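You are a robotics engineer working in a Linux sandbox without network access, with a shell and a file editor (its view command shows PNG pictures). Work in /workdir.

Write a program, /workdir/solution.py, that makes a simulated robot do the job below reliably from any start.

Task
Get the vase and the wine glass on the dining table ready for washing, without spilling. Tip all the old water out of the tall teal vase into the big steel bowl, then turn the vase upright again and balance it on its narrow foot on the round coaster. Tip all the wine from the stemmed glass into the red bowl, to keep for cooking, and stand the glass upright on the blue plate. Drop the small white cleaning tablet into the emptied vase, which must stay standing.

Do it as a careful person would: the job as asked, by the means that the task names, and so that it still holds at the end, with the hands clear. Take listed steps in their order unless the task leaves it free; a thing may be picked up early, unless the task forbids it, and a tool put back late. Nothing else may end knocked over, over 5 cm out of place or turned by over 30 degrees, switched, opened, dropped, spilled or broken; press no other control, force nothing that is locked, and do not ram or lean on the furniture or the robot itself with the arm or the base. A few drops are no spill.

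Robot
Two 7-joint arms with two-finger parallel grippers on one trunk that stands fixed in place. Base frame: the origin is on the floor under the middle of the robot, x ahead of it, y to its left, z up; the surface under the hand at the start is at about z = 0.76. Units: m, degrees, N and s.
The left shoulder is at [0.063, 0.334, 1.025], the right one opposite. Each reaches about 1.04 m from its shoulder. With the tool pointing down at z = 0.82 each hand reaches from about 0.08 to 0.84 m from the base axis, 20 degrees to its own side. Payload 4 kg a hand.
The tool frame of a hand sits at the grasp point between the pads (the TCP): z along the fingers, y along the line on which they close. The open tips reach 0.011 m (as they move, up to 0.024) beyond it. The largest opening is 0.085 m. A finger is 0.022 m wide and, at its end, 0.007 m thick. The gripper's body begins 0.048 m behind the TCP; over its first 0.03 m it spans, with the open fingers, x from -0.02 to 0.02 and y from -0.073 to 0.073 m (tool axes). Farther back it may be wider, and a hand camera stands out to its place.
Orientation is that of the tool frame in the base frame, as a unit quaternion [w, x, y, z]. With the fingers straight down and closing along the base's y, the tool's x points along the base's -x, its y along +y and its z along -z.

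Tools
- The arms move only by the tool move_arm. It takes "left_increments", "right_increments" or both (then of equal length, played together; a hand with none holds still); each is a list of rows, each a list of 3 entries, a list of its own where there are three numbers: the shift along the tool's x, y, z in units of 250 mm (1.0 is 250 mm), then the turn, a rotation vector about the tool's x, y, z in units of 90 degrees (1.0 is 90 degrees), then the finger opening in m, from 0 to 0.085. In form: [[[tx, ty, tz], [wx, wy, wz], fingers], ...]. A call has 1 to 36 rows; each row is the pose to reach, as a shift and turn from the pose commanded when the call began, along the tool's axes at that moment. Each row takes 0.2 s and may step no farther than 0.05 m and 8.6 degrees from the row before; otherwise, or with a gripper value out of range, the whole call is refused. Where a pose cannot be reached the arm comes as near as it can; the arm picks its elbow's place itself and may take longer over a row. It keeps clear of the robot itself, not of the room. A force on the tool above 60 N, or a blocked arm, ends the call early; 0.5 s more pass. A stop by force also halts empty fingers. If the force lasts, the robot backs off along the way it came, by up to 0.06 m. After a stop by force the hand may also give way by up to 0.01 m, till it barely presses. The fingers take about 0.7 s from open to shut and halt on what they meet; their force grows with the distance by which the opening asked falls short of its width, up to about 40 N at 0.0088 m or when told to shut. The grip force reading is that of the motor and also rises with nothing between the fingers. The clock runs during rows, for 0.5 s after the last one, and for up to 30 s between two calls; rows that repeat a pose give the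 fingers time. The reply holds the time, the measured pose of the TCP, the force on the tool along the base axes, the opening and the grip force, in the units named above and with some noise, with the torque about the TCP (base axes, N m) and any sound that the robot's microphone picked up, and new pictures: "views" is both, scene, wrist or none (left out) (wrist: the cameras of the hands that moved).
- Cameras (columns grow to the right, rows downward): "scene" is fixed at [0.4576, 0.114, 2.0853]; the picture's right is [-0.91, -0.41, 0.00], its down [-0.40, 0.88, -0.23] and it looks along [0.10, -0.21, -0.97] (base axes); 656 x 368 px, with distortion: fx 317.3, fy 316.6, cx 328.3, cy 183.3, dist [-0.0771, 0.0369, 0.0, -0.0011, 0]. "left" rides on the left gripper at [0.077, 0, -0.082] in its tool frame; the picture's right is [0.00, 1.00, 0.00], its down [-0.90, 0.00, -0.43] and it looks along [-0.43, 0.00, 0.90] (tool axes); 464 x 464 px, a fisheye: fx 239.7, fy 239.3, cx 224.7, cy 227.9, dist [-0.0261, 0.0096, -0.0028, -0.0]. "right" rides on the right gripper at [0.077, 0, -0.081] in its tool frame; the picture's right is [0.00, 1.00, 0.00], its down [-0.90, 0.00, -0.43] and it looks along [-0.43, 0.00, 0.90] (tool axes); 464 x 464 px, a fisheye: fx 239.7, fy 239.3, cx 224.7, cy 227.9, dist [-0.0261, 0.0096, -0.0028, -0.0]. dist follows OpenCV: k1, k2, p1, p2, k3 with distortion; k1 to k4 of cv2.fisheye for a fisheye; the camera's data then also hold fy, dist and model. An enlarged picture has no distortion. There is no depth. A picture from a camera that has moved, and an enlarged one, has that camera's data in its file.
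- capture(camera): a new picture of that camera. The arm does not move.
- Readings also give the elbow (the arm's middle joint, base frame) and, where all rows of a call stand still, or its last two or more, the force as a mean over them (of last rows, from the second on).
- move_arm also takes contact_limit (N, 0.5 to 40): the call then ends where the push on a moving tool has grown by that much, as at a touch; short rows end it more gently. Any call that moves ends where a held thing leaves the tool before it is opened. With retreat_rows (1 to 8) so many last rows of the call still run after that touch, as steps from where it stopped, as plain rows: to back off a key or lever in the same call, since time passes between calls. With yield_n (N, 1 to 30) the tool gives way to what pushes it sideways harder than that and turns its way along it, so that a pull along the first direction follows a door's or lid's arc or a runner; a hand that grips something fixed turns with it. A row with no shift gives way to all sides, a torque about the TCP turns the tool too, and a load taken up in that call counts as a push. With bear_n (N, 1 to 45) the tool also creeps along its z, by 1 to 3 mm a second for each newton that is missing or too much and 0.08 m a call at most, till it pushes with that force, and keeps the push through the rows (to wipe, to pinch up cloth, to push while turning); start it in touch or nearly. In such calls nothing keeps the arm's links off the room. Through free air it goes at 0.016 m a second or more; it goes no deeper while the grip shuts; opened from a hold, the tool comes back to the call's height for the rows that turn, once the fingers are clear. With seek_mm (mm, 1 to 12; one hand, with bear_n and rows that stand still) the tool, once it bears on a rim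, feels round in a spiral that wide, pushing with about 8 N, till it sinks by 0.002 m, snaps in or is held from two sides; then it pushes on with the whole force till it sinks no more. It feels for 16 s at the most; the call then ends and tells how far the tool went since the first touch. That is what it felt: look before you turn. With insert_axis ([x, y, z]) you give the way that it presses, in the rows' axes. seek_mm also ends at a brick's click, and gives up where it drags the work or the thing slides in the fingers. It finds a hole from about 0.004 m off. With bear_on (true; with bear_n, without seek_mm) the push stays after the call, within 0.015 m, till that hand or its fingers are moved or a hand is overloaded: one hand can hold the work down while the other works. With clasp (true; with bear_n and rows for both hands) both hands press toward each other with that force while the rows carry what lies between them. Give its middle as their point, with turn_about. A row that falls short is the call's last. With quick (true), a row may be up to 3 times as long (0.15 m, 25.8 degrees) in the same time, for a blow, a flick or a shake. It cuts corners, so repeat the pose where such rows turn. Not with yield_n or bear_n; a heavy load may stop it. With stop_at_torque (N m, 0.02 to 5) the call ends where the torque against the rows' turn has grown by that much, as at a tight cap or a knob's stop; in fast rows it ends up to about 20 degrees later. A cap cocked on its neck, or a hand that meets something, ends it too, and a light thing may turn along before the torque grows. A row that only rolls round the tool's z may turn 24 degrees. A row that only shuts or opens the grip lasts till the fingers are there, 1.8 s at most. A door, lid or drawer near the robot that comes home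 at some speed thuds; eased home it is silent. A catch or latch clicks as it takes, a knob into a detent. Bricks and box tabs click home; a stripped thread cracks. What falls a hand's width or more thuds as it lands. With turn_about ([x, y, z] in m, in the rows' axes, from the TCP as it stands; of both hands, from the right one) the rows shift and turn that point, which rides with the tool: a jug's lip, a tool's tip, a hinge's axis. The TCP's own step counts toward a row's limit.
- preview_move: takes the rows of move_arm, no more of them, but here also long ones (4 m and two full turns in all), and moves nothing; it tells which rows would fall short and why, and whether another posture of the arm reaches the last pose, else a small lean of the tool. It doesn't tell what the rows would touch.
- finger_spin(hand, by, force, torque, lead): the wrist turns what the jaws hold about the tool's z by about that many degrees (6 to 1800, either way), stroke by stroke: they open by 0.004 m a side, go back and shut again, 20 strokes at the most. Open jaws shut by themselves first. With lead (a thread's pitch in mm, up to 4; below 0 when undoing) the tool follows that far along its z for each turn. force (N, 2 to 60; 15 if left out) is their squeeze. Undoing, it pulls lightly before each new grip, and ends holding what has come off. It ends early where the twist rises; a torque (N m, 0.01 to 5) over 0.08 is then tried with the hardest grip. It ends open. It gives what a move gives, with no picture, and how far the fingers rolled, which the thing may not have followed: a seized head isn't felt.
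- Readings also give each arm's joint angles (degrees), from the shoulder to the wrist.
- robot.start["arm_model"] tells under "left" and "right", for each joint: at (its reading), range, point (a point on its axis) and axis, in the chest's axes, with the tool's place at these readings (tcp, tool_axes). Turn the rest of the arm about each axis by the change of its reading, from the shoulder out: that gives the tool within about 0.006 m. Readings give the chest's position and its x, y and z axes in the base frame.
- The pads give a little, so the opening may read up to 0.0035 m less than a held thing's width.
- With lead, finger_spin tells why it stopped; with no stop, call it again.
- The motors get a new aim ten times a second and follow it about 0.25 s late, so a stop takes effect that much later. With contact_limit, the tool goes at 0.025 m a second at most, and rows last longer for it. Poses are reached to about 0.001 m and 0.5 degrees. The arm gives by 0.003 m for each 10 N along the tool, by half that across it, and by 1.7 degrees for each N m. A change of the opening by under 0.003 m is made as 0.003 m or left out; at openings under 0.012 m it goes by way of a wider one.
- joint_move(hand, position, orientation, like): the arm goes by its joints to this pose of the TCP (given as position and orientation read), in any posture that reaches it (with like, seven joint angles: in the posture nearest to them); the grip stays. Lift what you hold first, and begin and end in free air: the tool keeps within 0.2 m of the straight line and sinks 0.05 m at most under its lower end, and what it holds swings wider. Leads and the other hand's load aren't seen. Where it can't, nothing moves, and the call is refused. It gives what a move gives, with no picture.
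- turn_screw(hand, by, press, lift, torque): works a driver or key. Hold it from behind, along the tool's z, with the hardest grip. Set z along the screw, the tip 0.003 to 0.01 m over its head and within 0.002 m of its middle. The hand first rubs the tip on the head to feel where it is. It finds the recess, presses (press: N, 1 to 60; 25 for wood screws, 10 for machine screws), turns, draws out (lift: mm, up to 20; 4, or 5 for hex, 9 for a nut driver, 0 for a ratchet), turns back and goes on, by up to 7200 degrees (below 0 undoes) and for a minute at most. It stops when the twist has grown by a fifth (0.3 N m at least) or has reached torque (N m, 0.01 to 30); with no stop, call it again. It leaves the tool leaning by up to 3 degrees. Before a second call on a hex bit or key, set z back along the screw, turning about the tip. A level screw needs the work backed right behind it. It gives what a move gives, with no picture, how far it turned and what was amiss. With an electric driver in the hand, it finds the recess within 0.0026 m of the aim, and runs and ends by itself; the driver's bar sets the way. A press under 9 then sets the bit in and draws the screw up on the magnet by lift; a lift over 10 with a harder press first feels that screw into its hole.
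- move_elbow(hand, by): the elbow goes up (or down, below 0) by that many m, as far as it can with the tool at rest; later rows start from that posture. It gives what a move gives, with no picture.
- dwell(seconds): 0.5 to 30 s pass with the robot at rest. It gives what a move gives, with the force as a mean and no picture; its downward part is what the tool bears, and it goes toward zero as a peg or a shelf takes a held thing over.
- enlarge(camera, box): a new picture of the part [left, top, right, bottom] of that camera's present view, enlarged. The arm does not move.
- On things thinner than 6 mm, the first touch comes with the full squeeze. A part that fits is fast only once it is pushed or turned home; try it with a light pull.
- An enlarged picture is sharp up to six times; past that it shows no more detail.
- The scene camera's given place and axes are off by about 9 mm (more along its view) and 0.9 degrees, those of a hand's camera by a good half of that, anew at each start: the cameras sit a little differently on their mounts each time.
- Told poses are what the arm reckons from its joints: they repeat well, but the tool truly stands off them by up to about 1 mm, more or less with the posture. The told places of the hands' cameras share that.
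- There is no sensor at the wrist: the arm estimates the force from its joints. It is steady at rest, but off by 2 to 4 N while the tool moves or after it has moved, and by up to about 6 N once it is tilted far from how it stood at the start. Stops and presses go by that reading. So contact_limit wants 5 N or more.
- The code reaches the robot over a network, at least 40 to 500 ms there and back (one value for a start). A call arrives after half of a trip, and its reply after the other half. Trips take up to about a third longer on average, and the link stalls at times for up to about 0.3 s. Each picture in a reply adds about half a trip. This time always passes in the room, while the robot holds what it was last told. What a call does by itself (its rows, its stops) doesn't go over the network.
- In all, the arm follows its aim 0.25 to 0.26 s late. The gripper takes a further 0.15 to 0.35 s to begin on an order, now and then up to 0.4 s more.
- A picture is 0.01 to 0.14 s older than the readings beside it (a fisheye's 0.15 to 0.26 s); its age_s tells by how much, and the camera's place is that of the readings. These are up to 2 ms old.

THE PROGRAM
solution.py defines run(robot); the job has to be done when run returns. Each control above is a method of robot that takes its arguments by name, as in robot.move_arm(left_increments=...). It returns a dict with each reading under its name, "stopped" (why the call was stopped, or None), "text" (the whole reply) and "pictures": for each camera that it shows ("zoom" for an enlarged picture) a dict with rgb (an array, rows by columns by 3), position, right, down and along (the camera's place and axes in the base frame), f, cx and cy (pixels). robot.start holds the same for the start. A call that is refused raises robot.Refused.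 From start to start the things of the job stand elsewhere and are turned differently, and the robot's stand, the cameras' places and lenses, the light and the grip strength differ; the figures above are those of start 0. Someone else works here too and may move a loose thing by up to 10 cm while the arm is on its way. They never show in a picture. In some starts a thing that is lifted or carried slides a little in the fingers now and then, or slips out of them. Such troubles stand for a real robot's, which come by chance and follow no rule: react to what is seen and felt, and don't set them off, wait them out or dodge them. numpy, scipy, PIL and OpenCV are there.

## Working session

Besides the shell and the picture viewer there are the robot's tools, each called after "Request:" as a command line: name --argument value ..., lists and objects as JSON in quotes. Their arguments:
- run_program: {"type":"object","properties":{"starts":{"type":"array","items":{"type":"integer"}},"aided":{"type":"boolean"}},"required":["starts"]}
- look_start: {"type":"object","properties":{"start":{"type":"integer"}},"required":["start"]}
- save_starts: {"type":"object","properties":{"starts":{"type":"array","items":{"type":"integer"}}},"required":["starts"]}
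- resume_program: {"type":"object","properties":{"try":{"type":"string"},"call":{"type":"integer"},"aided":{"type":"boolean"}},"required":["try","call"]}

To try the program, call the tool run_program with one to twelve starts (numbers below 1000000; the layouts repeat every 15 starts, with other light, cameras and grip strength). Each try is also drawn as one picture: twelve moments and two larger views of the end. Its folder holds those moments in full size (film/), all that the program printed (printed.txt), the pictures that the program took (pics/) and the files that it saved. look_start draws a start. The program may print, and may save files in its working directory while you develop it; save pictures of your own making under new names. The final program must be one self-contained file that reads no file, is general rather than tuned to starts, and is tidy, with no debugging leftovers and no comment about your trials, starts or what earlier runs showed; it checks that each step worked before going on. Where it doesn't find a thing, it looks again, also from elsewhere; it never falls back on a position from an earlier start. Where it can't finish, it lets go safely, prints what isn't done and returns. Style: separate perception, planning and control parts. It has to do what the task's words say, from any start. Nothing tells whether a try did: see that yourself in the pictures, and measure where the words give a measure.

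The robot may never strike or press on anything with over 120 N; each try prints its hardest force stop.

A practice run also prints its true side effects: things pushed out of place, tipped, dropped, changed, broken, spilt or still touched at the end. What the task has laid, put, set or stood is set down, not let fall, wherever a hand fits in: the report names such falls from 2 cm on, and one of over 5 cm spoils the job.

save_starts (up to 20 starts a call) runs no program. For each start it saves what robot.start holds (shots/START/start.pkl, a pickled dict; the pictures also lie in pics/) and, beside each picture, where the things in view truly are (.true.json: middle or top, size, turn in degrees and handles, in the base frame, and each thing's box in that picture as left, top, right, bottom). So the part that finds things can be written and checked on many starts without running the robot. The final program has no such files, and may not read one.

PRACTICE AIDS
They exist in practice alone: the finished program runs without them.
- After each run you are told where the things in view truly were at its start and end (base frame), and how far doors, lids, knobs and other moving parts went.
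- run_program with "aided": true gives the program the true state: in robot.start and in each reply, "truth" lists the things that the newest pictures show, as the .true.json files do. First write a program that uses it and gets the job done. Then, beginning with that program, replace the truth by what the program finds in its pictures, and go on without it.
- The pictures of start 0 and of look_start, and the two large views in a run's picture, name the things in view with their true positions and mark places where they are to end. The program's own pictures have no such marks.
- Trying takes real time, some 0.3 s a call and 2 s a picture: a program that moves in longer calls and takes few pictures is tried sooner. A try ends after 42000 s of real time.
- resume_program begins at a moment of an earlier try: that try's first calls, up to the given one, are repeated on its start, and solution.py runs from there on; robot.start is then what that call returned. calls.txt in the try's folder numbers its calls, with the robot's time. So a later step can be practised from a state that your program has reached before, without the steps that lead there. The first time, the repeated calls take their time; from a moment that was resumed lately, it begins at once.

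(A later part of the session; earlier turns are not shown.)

View /tmp/m.png

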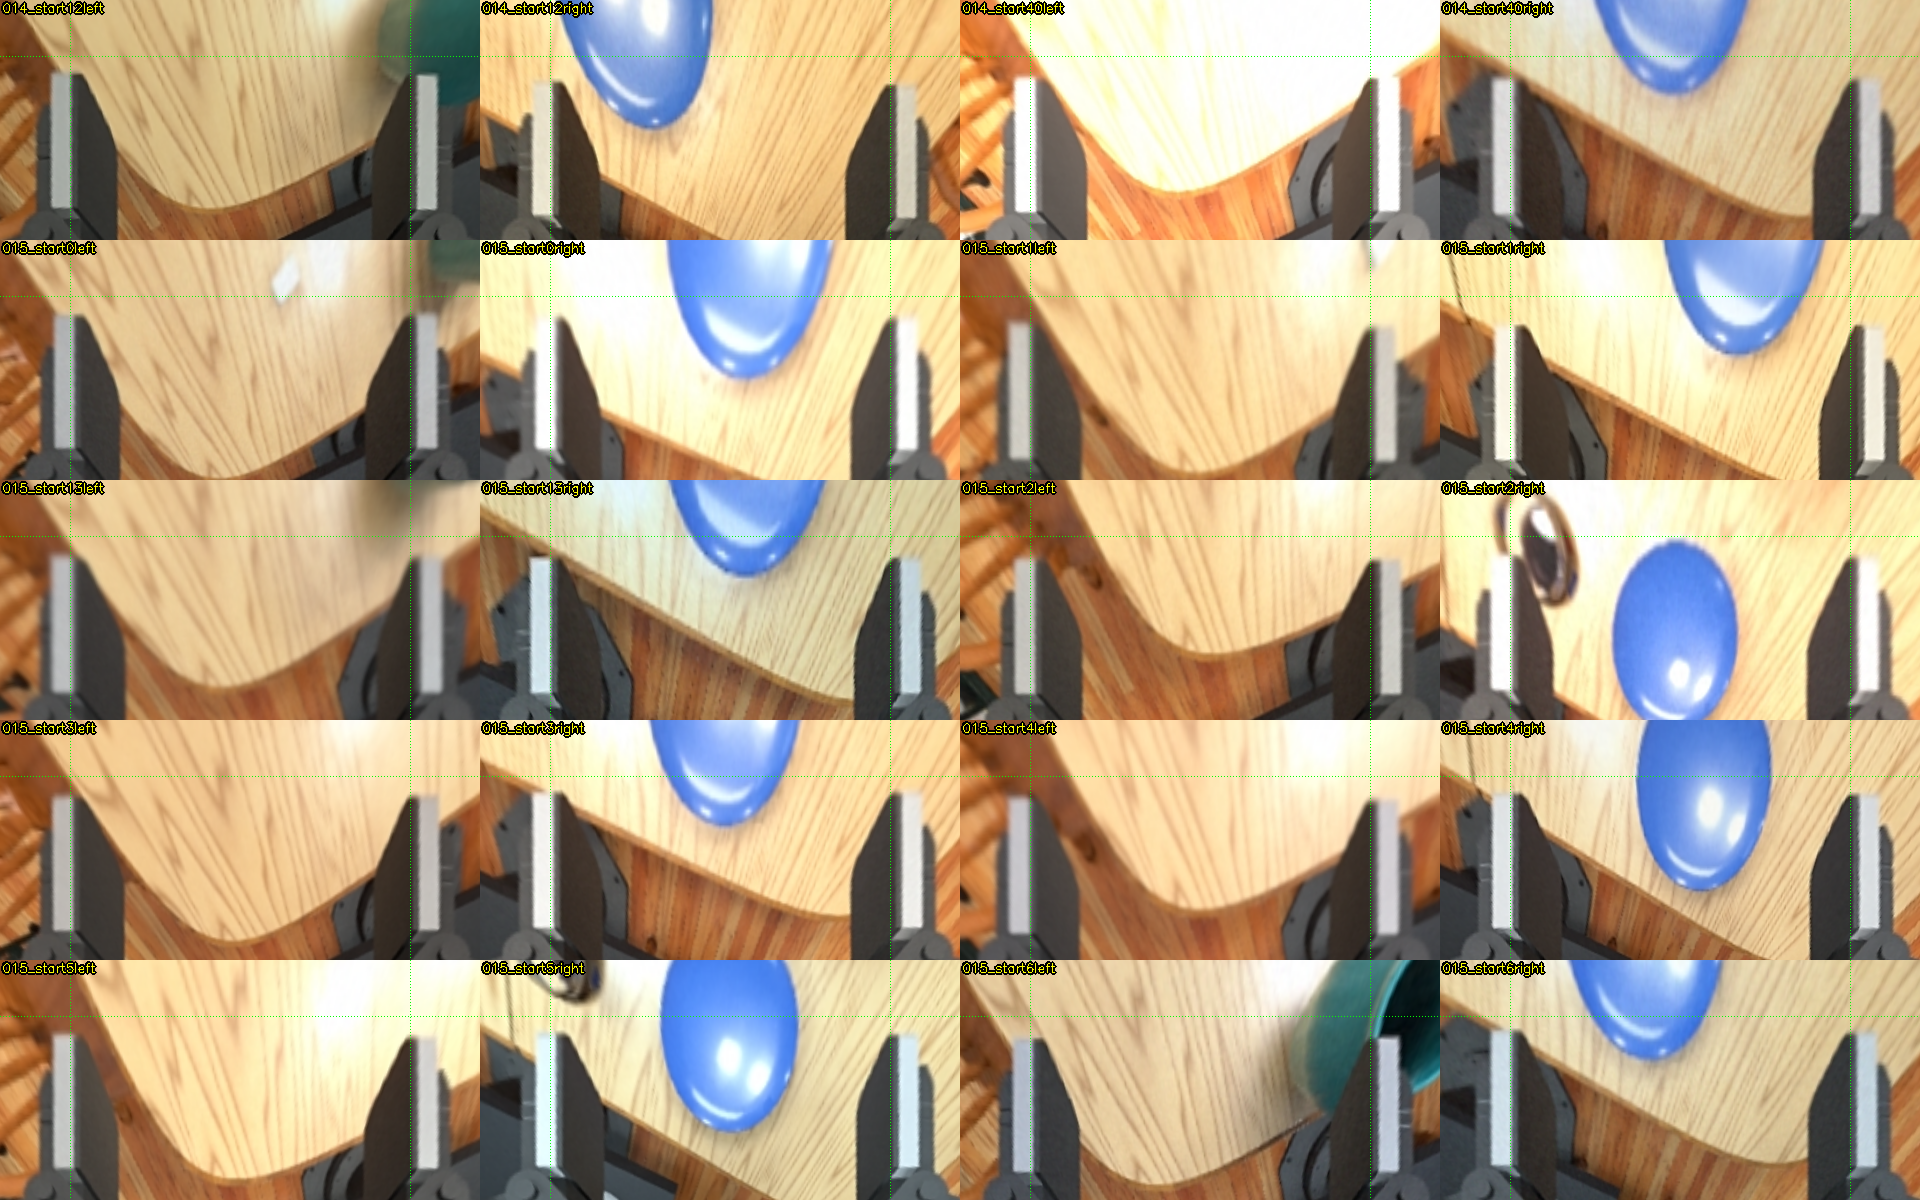

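```bash
cd /workdir && wc -l src/* dev/*.py && ls runs
```

```text
  123 src/a_common.py
  125 src/b_perception.py
  107 src/c_kin.py
  362 src/d_plan.py
  122 src/e_rig.py
  308 src/f_job.py
   45 dev/base.py
    8 dev/calcheck.py
   34 dev/cam.py
   26 dev/e1.py
   43 dev/e2.py
   29 dev/e3.py
   23 dev/e4.py
   38 dev/e5.py
   14 dev/e6.py
   41 dev/e7.py
   12 dev/e8.py
   27 dev/kin.py
    8 dev/lay.py
   34 dev/load.py
   64 dev/log.py
  131 dev/mock.py
   12 dev/mont.py
    1 dev/notruth.py
   17 dev/plancheck.py
    1 dev/truth.py
 1755 total
002_start10
003_start10
004_start10
004_start25
004_start40
004_start55
005_start25
005_start40
005_start55
006_start1
006_start2
006_start3
007_start25
009_start25
010_start25
011_start25
012_start25
013_start25
014_start12
014_start40
015_start0
015_start1
015_start13
015_start2
015_start3
015_start4
015_start5
015_start6
016_start5
```

```bash
cd /workdir && cat src/a_common.py src/b_perception.py
```

```text
"""Empties a vase and a wine glass into their bowls, stands them on a coaster and a plate, and
drops a cleaning tablet into the vase.

The file has four parts: shared geometry, perception, planning and control; run() is at the end.
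Poses are 4 x 4 matrices in the base frame. Lengths are in metres and angles in degrees.
"""
import itertools
from dataclasses import dataclass, field

import cv2
import numpy as np
from scipy import ndimage, optimize
from scipy.spatial.transform import Rotation

# ======================================================================================
# Shared geometry
# ======================================================================================

TABLE_Z = 0.76
HANDS = ("left", "right")
CAMERAS = (*HANDS, "scene")
OPEN = 0.085
WRIST_BACK = 0.31


@dataclass(frozen=True)
class Shape:
    """A round thing: (height, radius) pairs from foot to rim, and how high it holds what is on it."""
    name: str
    outline: tuple
    floor: float = 0.0

    @property
    def height(self):
        return self.outline[-1][0]

    @property
    def rim(self):
        return self.outline[-1][1]

    @property
    def widest(self):
        return max(radius for _, radius in self.outline)

    def radius(self, height):
        return np.interp(height, *zip(*self.outline))


VASE = Shape("vase", ((0, 0.042), (0.12, 0.055), (0.17, 0.06), (0.2, 0.057), (0.265, 0.039),
                      (0.275, 0.038), (0.29, 0.04)))
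GLASS = Shape("wine glass", ((0, 0.033), (0.008, 0.005), (0.075, 0.005), (0.09, 0.024),
                             (0.12, 0.038), (0.19, 0.031)))
STEEL_BOWL = Shape("steel bowl", ((0, 0.055), (0.05, 0.105), (0.125, 0.129)))
RED_BOWL = Shape("red bowl", ((0, 0.05), (0.04, 0.088), (0.091, 0.104)))
PLATE = Shape("blue plate", ((0, 0.06), (0.025, 0.1)), floor=0.005)
COASTER = Shape("coaster", ((0, 0.048), (0.007, 0.048)), floor=0.007)
TABLET = Shape("tablet", ((0, 0.022), (0.016, 0.022)))
TABLET_SIZE = (0.036, 0.026)
THINGS = (STEEL_BOWL, RED_BOWL, PLATE, COASTER, VASE, GLASS, TABLET)


def other(hand):
    return HANDS[1 - HANDS.index(hand)]


def outward(hand):
    """The sign of y on that hand's side of the robot."""
    return 1 if hand == "left" else -1


def shift(x=0.0, y=0.0, z=0.0):
    """A translation; arrays give a batch of them."""
    offset = np.stack(np.broadcast_arrays(x, y, z), -1)
    pose = np.tile(np.eye(4), offset.shape[:-1] + (1, 1))
    pose[..., :3, 3] = offset
    return pose


def turn(axis, angle):
    """A rotation about "x", "y" or "z"; an array of angles gives a batch of them."""
    angle = np.radians(angle)
    i, j = {"x": (1, 2), "y": (2, 0), "z": (0, 1)}[axis]
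    pose = np.tile(np.eye(4), np.shape(angle) + (1, 1))
    pose[..., i, i] = pose[..., j, j] = np.cos(angle)
    pose[..., j, i] = np.sin(angle)
    pose[..., i, j] = -np.sin(angle)
    return pose


def heading(x, y, z, yaw, pitch=0.0):
    """The tool with its camera on top, pointing along yaw and dipped by pitch below level."""
    return shift(x, y, z) @ turn("z", yaw) @ turn("y", 90 + np.asarray(pitch)) @ turn("z", 180)


def transform(pose, points):
    """Points (n, 3) given in the frame of each pose, in the base frame."""
    return np.asarray(points) @ np.swapaxes(pose[..., :3, :3], -1, -2) + pose[..., None, :3, 3]


def rotation_between(a, b):
    """The rotation vector (degrees, in a's axes) that turns pose a into pose b."""
    return Rotation.from_matrix(a[:3, :3].T @ b[:3, :3]).as_rotvec(degrees=True)


def pose_gap(a, b):
    return np.linalg.norm(a[:3, 3] - b[:3, 3]), np.linalg.norm(rotation_between(a, b))


def blend(a, b, share):
    pose = a + (b - a) * share
    step = Rotation.from_rotvec(rotation_between(a, b) * share, degrees=True)
    pose[:3, :3] = a[:3, :3] @ step.as_matrix()
    return pose


def grid(*choices):
    """Every combination of the choices, as one array for each of them."""
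    return [values.ravel() for values in np.meshgrid(*choices, indexing="ij")]


class Failed(Exception):
    """A step did not work."""



# ======================================================================================
# Perception
# ======================================================================================

# The part of the table within reach, as the ranges of x and y.
AREA = ((0.22, 1.12), (-0.8, 0.64))
GRAIN_PIXEL = 0.002
PATCH = 22
# How far each camera may sit from where it is said to: three shifts, then three turns.
MOUNT_SPREAD = np.repeat([(0.004, 0.4), (0.004, 0.4), (0.012, 0.7)], 3, axis=1)


class View:
    """One picture and the camera that took it."""

    def __init__(self, camera, picture, mounts):
        self.camera, self.picture, self.mounts = camera, picture, mounts
        self.told_pose = shift(*picture["position"])
        self.told_pose[:3, :3] = np.transpose([picture[axis] for axis in ("right", "down", "along")])
        self.rgb = np.asarray(picture["rgb"], np.float32)

    @property
    def pose(self):
        return self.told_pose @ self.mounts[self.camera]

    def project(self, points):
        """The columns and rows at which points (..., 3) appear; -1 where the lens can't see."""
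        pose, lens = self.pose.astype(np.float32), self.picture
        x, y, z = np.moveaxis((points.astype(np.float32) - pose[:3, 3]) @ pose[:3, :3], -1, 0)
        radius = np.hypot(x, y) + 1e-9
        angle = np.arctan2(radius, z)
        k = [float(term) for term in lens["dist"]]
        if lens["model"] == "fisheye":
            seen, square = angle < 1.04, angle ** 2
            scale = angle / radius * (1 + square * (k[0] + square * (k[1] + square * (k[2] + square * k[3]))))
            u, v = x * scale, y * scale
        else:
            seen = angle < 1.0
            x, y = x / np.maximum(z, 0.1), y / np.maximum(z, 0.1)
            square = x * x + y * y
            scale = 1 + square * (k[0] + square * (k[1] + square * k[4])) + 2 * (k[2] * y + k[3] * x)
            u, v = x * scale + k[3] * square, y * scale + k[2] * square
        return (np.where(seen, lens["f"] * u + lens["cx"], -1).astype(np.float32),
                np.where(seen, lens["fy"] * v + lens["cy"], -1).astype(np.float32))

    def on_table(self, rays):
        """Where rays, given in the camera's frame, meet the table."""
        eye, rays = self.pose[:3, 3], rays @ self.pose[:3, :3].T
        return eye[:2] + rays[:, :2] * (TABLE_Z - eye[2]) / rays[:, 2:]

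    def colours(self, points):
        """The colours at points (n, m, 3); NaN for those outside the picture."""
        return cv2.remap(self.rgb, *self.project(points), cv2.INTER_LINEAR, borderValue=(np.nan,) * 3)


def nudge(change):
    """The pose for a small change: three shifts, then three turns."""
    x, y, z, roll, pitch, yaw = np.moveaxis(change, -1, 0)
    return shift(x, y, z) @ turn("z", yaw) @ turn("y", pitch) @ turn("x", roll)


def table_points(columns, rows):
    """The places on the table of pixels of a picture of its grain."""
    x, y = AREA[0][0] + GRAIN_PIXEL * columns, AREA[1][0] + GRAIN_PIXEL * rows
    return np.stack(np.broadcast_arrays(x, y, TABLE_Z), -1)


def grain(view):
    """The table's wood grain as if seen from straight above, and where the view shows it."""
    columns, rows = (np.arange((high - low) / GRAIN_PIXEL) for low, high in AREA)
    red, green, blue = cv2.split(np.nan_to_num(view.colours(table_points(columns, rows[:, None]))))
    wood = (red > 110) & (green > 0.72 * red) & (green < 1.05 * red) & (blue < 0.97 * green)
    wood = cv2.erode(cv2.medianBlur(wood.astype(np.uint8), 9), np.ones((7, 7))).astype(np.float32)
    shade = np.log(blue + green + 20) * wood
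    detail = shade - wood * cv2.GaussianBlur(shade, (0, 0), 5) / (cv2.GaussianBlur(wood, (0, 0), 5) + 1e-6)
    return cv2.GaussianBlur(np.tanh(15 * detail), (0, 0), 1), cv2.blur(wood, (2 * PATCH, 2 * PATCH)) > 0.85


def match_grain(first, second, reach):
    """Pairs (n, 2, 3) of table places at which two pictures of the grain show the same patch."""
    pairs, border = [], PATCH + reach
    usable = (first[1] & second[1])[border:-border:PATCH, border:-border:PATCH]
    for row, column in border + PATCH * np.argwhere(usable):
        fit = cv2.matchTemplate(second[0][row - border:row + border, column - border:column + border],
                                first[0][row - PATCH:row + PATCH, column - PATCH:column + PATCH],
                                cv2.TM_CCOEFF_NORMED)
        i, j = np.unravel_index(fit.argmax(), fit.shape)
        if fit[i, j] > 0.55 and 0 < min(i, j) and max(i, j) < 2 * reach:
            down, right = ((c - a) / (4 * b - 2 * a - 2 * c + 1e-9)
                           for a, b, c in (fit[i - 1:i + 2, j], fit[i, j - 1:j + 2]))
            pairs.append([(column, row), (column + j + right - reach, row + i + down - reach)])
    return table_points(*np.moveaxis(np.reshape(pairs, (-1, 2, 2)), -1, 0))


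class Eyes:
    """Takes pictures and finds the things in them."""

    def __init__(self, robot):
        self.robot = robot
        self.mounts = {camera: np.eye(4) for camera in CAMERAS}

    def views_of(self, reply):
        return [View(camera, picture, self.mounts) for camera, picture in reply["pictures"].items()]

    def capture(self, cameras):
        return [view for camera in cameras for view in self.views_of(self.robot.capture(camera=camera))]

    def calibrate(self, views):
        """Finds the cameras' true mounts: with them, all views agree on where the grain lies."""
        for reach in (20, 4):
            grains, sightings = [grain(view) for view in views], []
            for (a, first), (b, second) in itertools.combinations(zip(views, grains), 2):
                pairs = match_grain(first, second, reach)
                sightings.append([(view, transform(np.linalg.inv(view.pose), pairs[:, side]))
                                  for side, view in enumerate((a, b))])

            def misfits(shares):
                self.mounts.update(zip(CAMERAS, nudge(shares.reshape(3, 6) * MOUNT_SPREAD)))
                gaps = np.concatenate([a.on_table(first) - b.on_table(second)
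                                       for (a, first), (b, second) in sightings]).ravel() / 0.002
                return np.append(gaps / (1 + (3 * gaps / reach) ** 2) ** 0.35, shares)

            misfits(optimize.least_squares(misfits, np.zeros(18), ftol=1e-5).x)
```

```bash
cd /workdir && cat src/f_job.py
```

```text
class Moved(Failed):
    """A thing is no longer where the plan has it."""


class Job:
    """The steps of the job, each one checked before the next begins."""

    def __init__(self, robot):
        self.rig, self.eyes = Rig(robot), Eyes(robot)
        self.places = {}
        self.planner = Planner(robot.start, self.places, self.rig.joints)
        self.first_views = self.eyes.views_of(robot.start)
        self.hold = None
        self.emptied = set()
        self.tablet_in_hand = None
        self.tablet_dropped = False

    # ----- looking -----

    def notice(self, views, shapes):
        """Updates the places of the things that the views show, and returns those things."""
        seen = set()
        for shape in shapes:
            if self.hold and shape is self.hold.chore.vessel:
                self.measure_hold(views)
            elif shape is not TABLET or not (self.tablet_in_hand or self.tablet_dropped):
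                place = self.eyes.find(shape, views, self.places)
                if place is not None:
                    self.places[shape] = place
                    seen.add(shape)
        return seen

    def measure_hold(self, views):
        """Follows how the held vessel sits in the fingers."""
        hold, upright = self.hold, heading(0, 0, 0, 0)
        tool = self.rig.pose(hold.hand)
        pose = self.eyes.track(hold.chore.vessel, views, tool @ np.linalg.inv(upright @ hold.tool))
        hold.tool = np.linalg.inv(pose @ upright) @ tool
        self.places[hold.chore.vessel] = shift(*pose[:3, 3])

    def look(self, *needed):
        """Looks over the table, and from other sides as well until the needed things are seen."""
        missing = set(needed) - self.notice(self.eyes.capture(CAMERAS), THINGS)
        for hand in HANDS:
            if not missing or hand in (self.tablet_in_hand, self.hold and self.hold.hand):
                continue
            aim = self.places.get(next(iter(missing)), shift(0.55, 0.2 * outward(hand), TABLE_Z))
            for pose in self.planner.lookouts(hand, aim, self.bend(hand)):
                if missing:
                    self.travel(hand, pose, self.bend(hand))
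                    missing -= self.notice(self.eyes.capture(CAMERAS), THINGS)
            self.park(hand)
        if missing:
            raise Failed("found no " + " and no ".join(shape.name for shape in missing))

    def stays_put(self, shape):
        """Looks again, and tells whether the thing is still about where it was."""
        before = self.places[shape]
        self.look(shape)
        return pose_gap(before, self.places[shape])[0] < 0.015

    def survey(self):
        """Turns the hands to the table, and calibrates the cameras on what they see meanwhile."""
        views = self.first_views
        for share in (0.5, 1):
            for hand in HANDS:
                start, goal = self.rig.joints(hand), self.planner.above(hand, rest_pose(hand), 1)
                self.rig.swing(hand, self.planner.arms[hand], start + share * (goal - start))
            views += self.eyes.capture(CAMERAS if share == 1 else HANDS)
        self.eyes.calibrate(views)
        self.notice(views, THINGS)

    # ----- moving -----

    def bend(self, hand):
        return 1 if self.rig.joints(hand)[5] > 0 else -1

    def travel(self, hand, goal, bend):
        """Rises over everything on the table, swings across, and comes down to the goal."""
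        arm, pose = self.planner.arms[hand], self.rig.pose(hand)
        if pose[2, 3] < TRAVEL_Z - 0.02:
            self.rig.move(hand, arm.forward(self.planner.above(hand, pose, self.bend(hand)))[0], FREE)
        for joints in self.planner.joint_route(hand, self.planner.above(hand, goal, bend)):
            self.rig.swing(hand, arm, joints)
        if pose_gap(self.rig.pose(hand), goal)[0] > 0.005:
            self.rig.move(hand, goal, FREE)

    def park(self, hand):
        if pose_gap(self.rig.pose(hand), rest_pose(hand))[0] > 0.02:
            self.travel(hand, rest_pose(hand), self.bend(hand))
        if self.rig.fingers[hand] < OPEN:
            self.rig.grip(hand, OPEN)

    def close_in(self, hand, shape, stages, bend):
        """Goes through poses that lead to a thing, correcting each by a new look at it."""
        planned = self.places[shape]
        self.park(other(hand))
        self.travel(hand, stages[0], bend)
        way_back = []
        try:
            for stage in stages[1:]:
                way_back.insert(0, self.rig.pose(hand))
                seen = self.notice(self.eyes.capture([hand] if way_back[1:] else HANDS), [shape])
                distance, angle = pose_gap(planned, self.places[shape])
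                if not seen or distance > 0.015 or angle > 15:
                    raise Moved(f"the {shape.name} is not where it was")
                goal = self.places[shape] @ np.linalg.inv(planned) @ stage
                self.rig.move(hand, goal, CAREFUL, contact_limit=10)
        except Failed:
            self.rig.follow({hand: [self.rig.pose(hand), *way_back]}, CAREFUL)
            raise

    # ----- the vase and the glass -----

    def pick_up(self, chore):
        hold = self.planner.choose_hold(chore, chore in self.emptied)
        self.close_in(hold.hand, chore.vessel, self.planner.approach(hold), -1)
        width = 2 * chore.vessel.radius(chore.grip_height)
        if abs(self.rig.grip(hold.hand, width - chore.squeeze) - width) > 0.006:
            self.let_go(hold.hand)
            raise Failed(f"the fingers missed the {chore.vessel.name}")
        self.hold = hold
        self.rig.move(hold.hand, shift(z=0.02) @ self.rig.pose(hold.hand), CAREFUL)

    def let_go(self, hand):
        self.hold = None
        self.rig.grip(hand, OPEN)
        self.rig.move(hand, self.rig.pose(hand) @ shift(z=-BACK_OFF), CAREFUL)

    def carry(self, path):
        self.rig.follow({self.hold.hand: path}, CARRY)
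        self.rig.move(self.hold.hand, path[-1], CAREFUL)

    def bring_to_bowl(self):
        """Carries the vessel to where the pour begins, and returns that pour."""
        hold = self.hold
        self.look(hold.chore.bowl)
        for _ in range(TRIES):
            carry, pour = self.planner.pour(hold, self.rig.joints(hold.hand))
            self.carry(carry.path)
            if self.stays_put(hold.chore.bowl):
                return pour
        raise Moved(f"the {hold.chore.bowl.name} keeps moving")

    def lay_fingers_on(self, helper, pose):
        """Closes in on the vessel's side until the holding hand feels the push."""
        twists = []
        for gap in (0.006, 0.001, -0.001, -0.003, -0.005, -0.008):
            self.rig.move(helper, pose @ shift(-gap), CAREFUL)
            self.rig.wait(0.5)
            twists.append(self.rig.twist(self.hold.hand))
            if abs(twists[-1] - twists[0]) > 0.12:
                return
        raise Failed("the supporting fingers did not meet the vase")

    def tip_out(self, pour):
        """Tips the vessel slowly while it runs, lets it drip off, and turns it upright again."""
        hand, chore = self.hold.hand, self.hold.chore
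        planned = self.places[chore.bowl]
        try:
            self.rig.follow(pour.paths(0, DRY_TILT), CARRY)
            self.notice(self.eyes.capture([hand, "scene"]), [chore.bowl, chore.vessel])
            if pose_gap(planned, self.places[chore.bowl])[0] > 0.025:
                raise Moved(f"the {chore.bowl.name} is not where it was")
            self.rig.follow(pour.paths(DRY_TILT, chore.full_tilt), CAREFUL)
            self.rig.wait(4)
            self.emptied.add(chore)
        except Lost:
            self.hold = None
            raise
        finally:
            self.rig.follow(pour.paths(pour.tilt_at(hand, self.rig.pose(hand)), 0), CARRY)

    def empty(self):
        pour = self.bring_to_bowl()
        if not self.hold.chore.two_handed:
            self.tip_out(pour)
            return
        helper = other(self.hold.hand)
        on_vase = pour.start(helper)
        beside, back = on_vase @ shift(-0.025), on_vase @ HELPER_BACK
        self.rig.grip(helper, 0)
        self.travel(helper, back, -1)
        try:
            self.rig.move(helper, beside, CARRY)
            self.lay_fingers_on(helper, on_vase)
            self.tip_out(pour)
        finally:
            self.rig.follow({helper: [self.rig.pose(helper), beside, back]}, CARRY)
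            self.park(helper)

    def carry_over(self, place):
        self.carry(self.planner.carry_over(self.hold, self.rig.joints(self.hold.hand), place).path)

    def set_down(self, place):
        """Lowers the vessel, held upright, until its foot bears on the place, and lets go."""
        hand = self.hold.hand
        facing = (self.rig.pose(hand) @ np.linalg.inv(self.hold.tool))[:2, 2]
        goal = heading(*place[:3, 3], np.degrees(np.arctan2(facing[1], facing[0]))) @ self.hold.tool
        self.rig.move(hand, shift(z=0.025) @ goal, CAREFUL)
        for _ in range(2):
            if not self.rig.feel(hand, shift(z=-0.012) @ goal):
                raise Failed("the foot met nothing")
            if self.rig.pose(hand)[2, 3] < goal[2, 3] + 0.005:
                break
        self.places[self.hold.chore.vessel] = place
        self.let_go(hand)

    def put_on_stand(self):
        chore = self.hold.chore
        self.look(chore.stand)
        for _ in range(TRIES):
            self.carry_over(self.planner.on_stand(chore))
            if self.stays_put(chore.stand):
                self.set_down(self.planner.on_stand(chore))
                return
        raise Moved(f"the {chore.stand.name} keeps moving")

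    def is_done(self, chore):
        return chore in self.emptied and not self.hold and pose_gap(
            self.places[chore.vessel], self.planner.on_stand(chore))[0] < chore.leeway

    def do_chore(self, chore):
        """Empties a vessel and stands it in its place, as far as that is still to do."""
        if not {chore.vessel, chore.bowl, chore.stand} <= set(self.places):
            self.look(chore.vessel, chore.bowl, chore.stand)
        self.pick_up(chore)
        hand = self.hold.hand
        if chore not in self.emptied:
            self.empty()
        self.put_on_stand()
        self.look(chore.vessel)
        if not self.is_done(chore):
            raise Failed(f"the {chore.vessel.name} is not on the {chore.stand.name}")

    # ----- the tablet -----

    def pick_tablet(self):
        hand, stages, width = self.planner.tablet_approach()
        self.rig.grip(hand, width + 0.026)
        self.close_in(hand, TABLET, stages, 1)
        if abs(self.rig.grip(hand, width - 0.006) - width) > 0.004:
            self.rig.grip(hand, width + 0.026)
            raise Failed("the fingers missed the tablet")
        self.tablet_in_hand = hand
        self.rig.move(hand, stages[0], CARRY)

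    def do_tablet(self):
        if not self.tablet_in_hand:
            self.look(TABLET, VASE)
            self.pick_tablet()
        hand = self.tablet_in_hand
        stages = self.planner.tablet_drop(hand)[0]
        self.close_in(hand, VASE, stages, 1)
        if self.rig.read(hand, "opening") < self.rig.fingers[hand] + 0.002:
            raise Lost("the tablet has left the fingers")
        self.rig.grip(hand, self.rig.fingers[hand] + 0.02)
        self.tablet_in_hand = None
        self.tablet_dropped = True
        self.rig.move(hand, shift(z=0.04) @ self.rig.pose(hand), CAREFUL)
        self.rig.grip(hand, OPEN)
        pose = self.rig.pose(hand)
        lens = pose @ shift(0.077, 0, -0.082)
        self.rig.move(hand, shift(*(self.places[VASE] - lens)[:2, 3]) @ pose, CARRY)
        self.notice(self.eyes.capture([hand]), [VASE])

    # ----- the whole job -----

    def recover(self, failure):
        """Sets down what is held, clears the view and looks at how things stand."""
        if isinstance(failure, Lost):
            for hand in HANDS:
                self.rig.grip(hand, OPEN)
            self.hold = self.tablet_in_hand = None
        if self.hold:
            spot = self.planner.free_spot(self.hold.chore.vessel, self.rig.pose(self.hold.hand))
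            self.carry_over(spot)
            self.set_down(spot)
        if not isinstance(failure, Moved):
            for hand in HANDS:
                if hand != self.tablet_in_hand:
                    self.park(hand)
        self.look()

    def attempt(self, step, *arguments):
        for _ in range(TRIES):
            try:
                return step(*arguments)
            except Failed as failure:
                print(f"Starting this step again: {failure}")
                self.recover(failure)

    def run(self):
        self.survey()
        self.attempt(self.do_chore, WATER)
        self.attempt(self.do_chore, WINE)
        for hand in HANDS:
            self.park(hand)
        self.attempt(self.do_tablet)
        for hand in HANDS:
            self.park(hand)
        self.look()


def run(robot):
    Job(robot).run()
```

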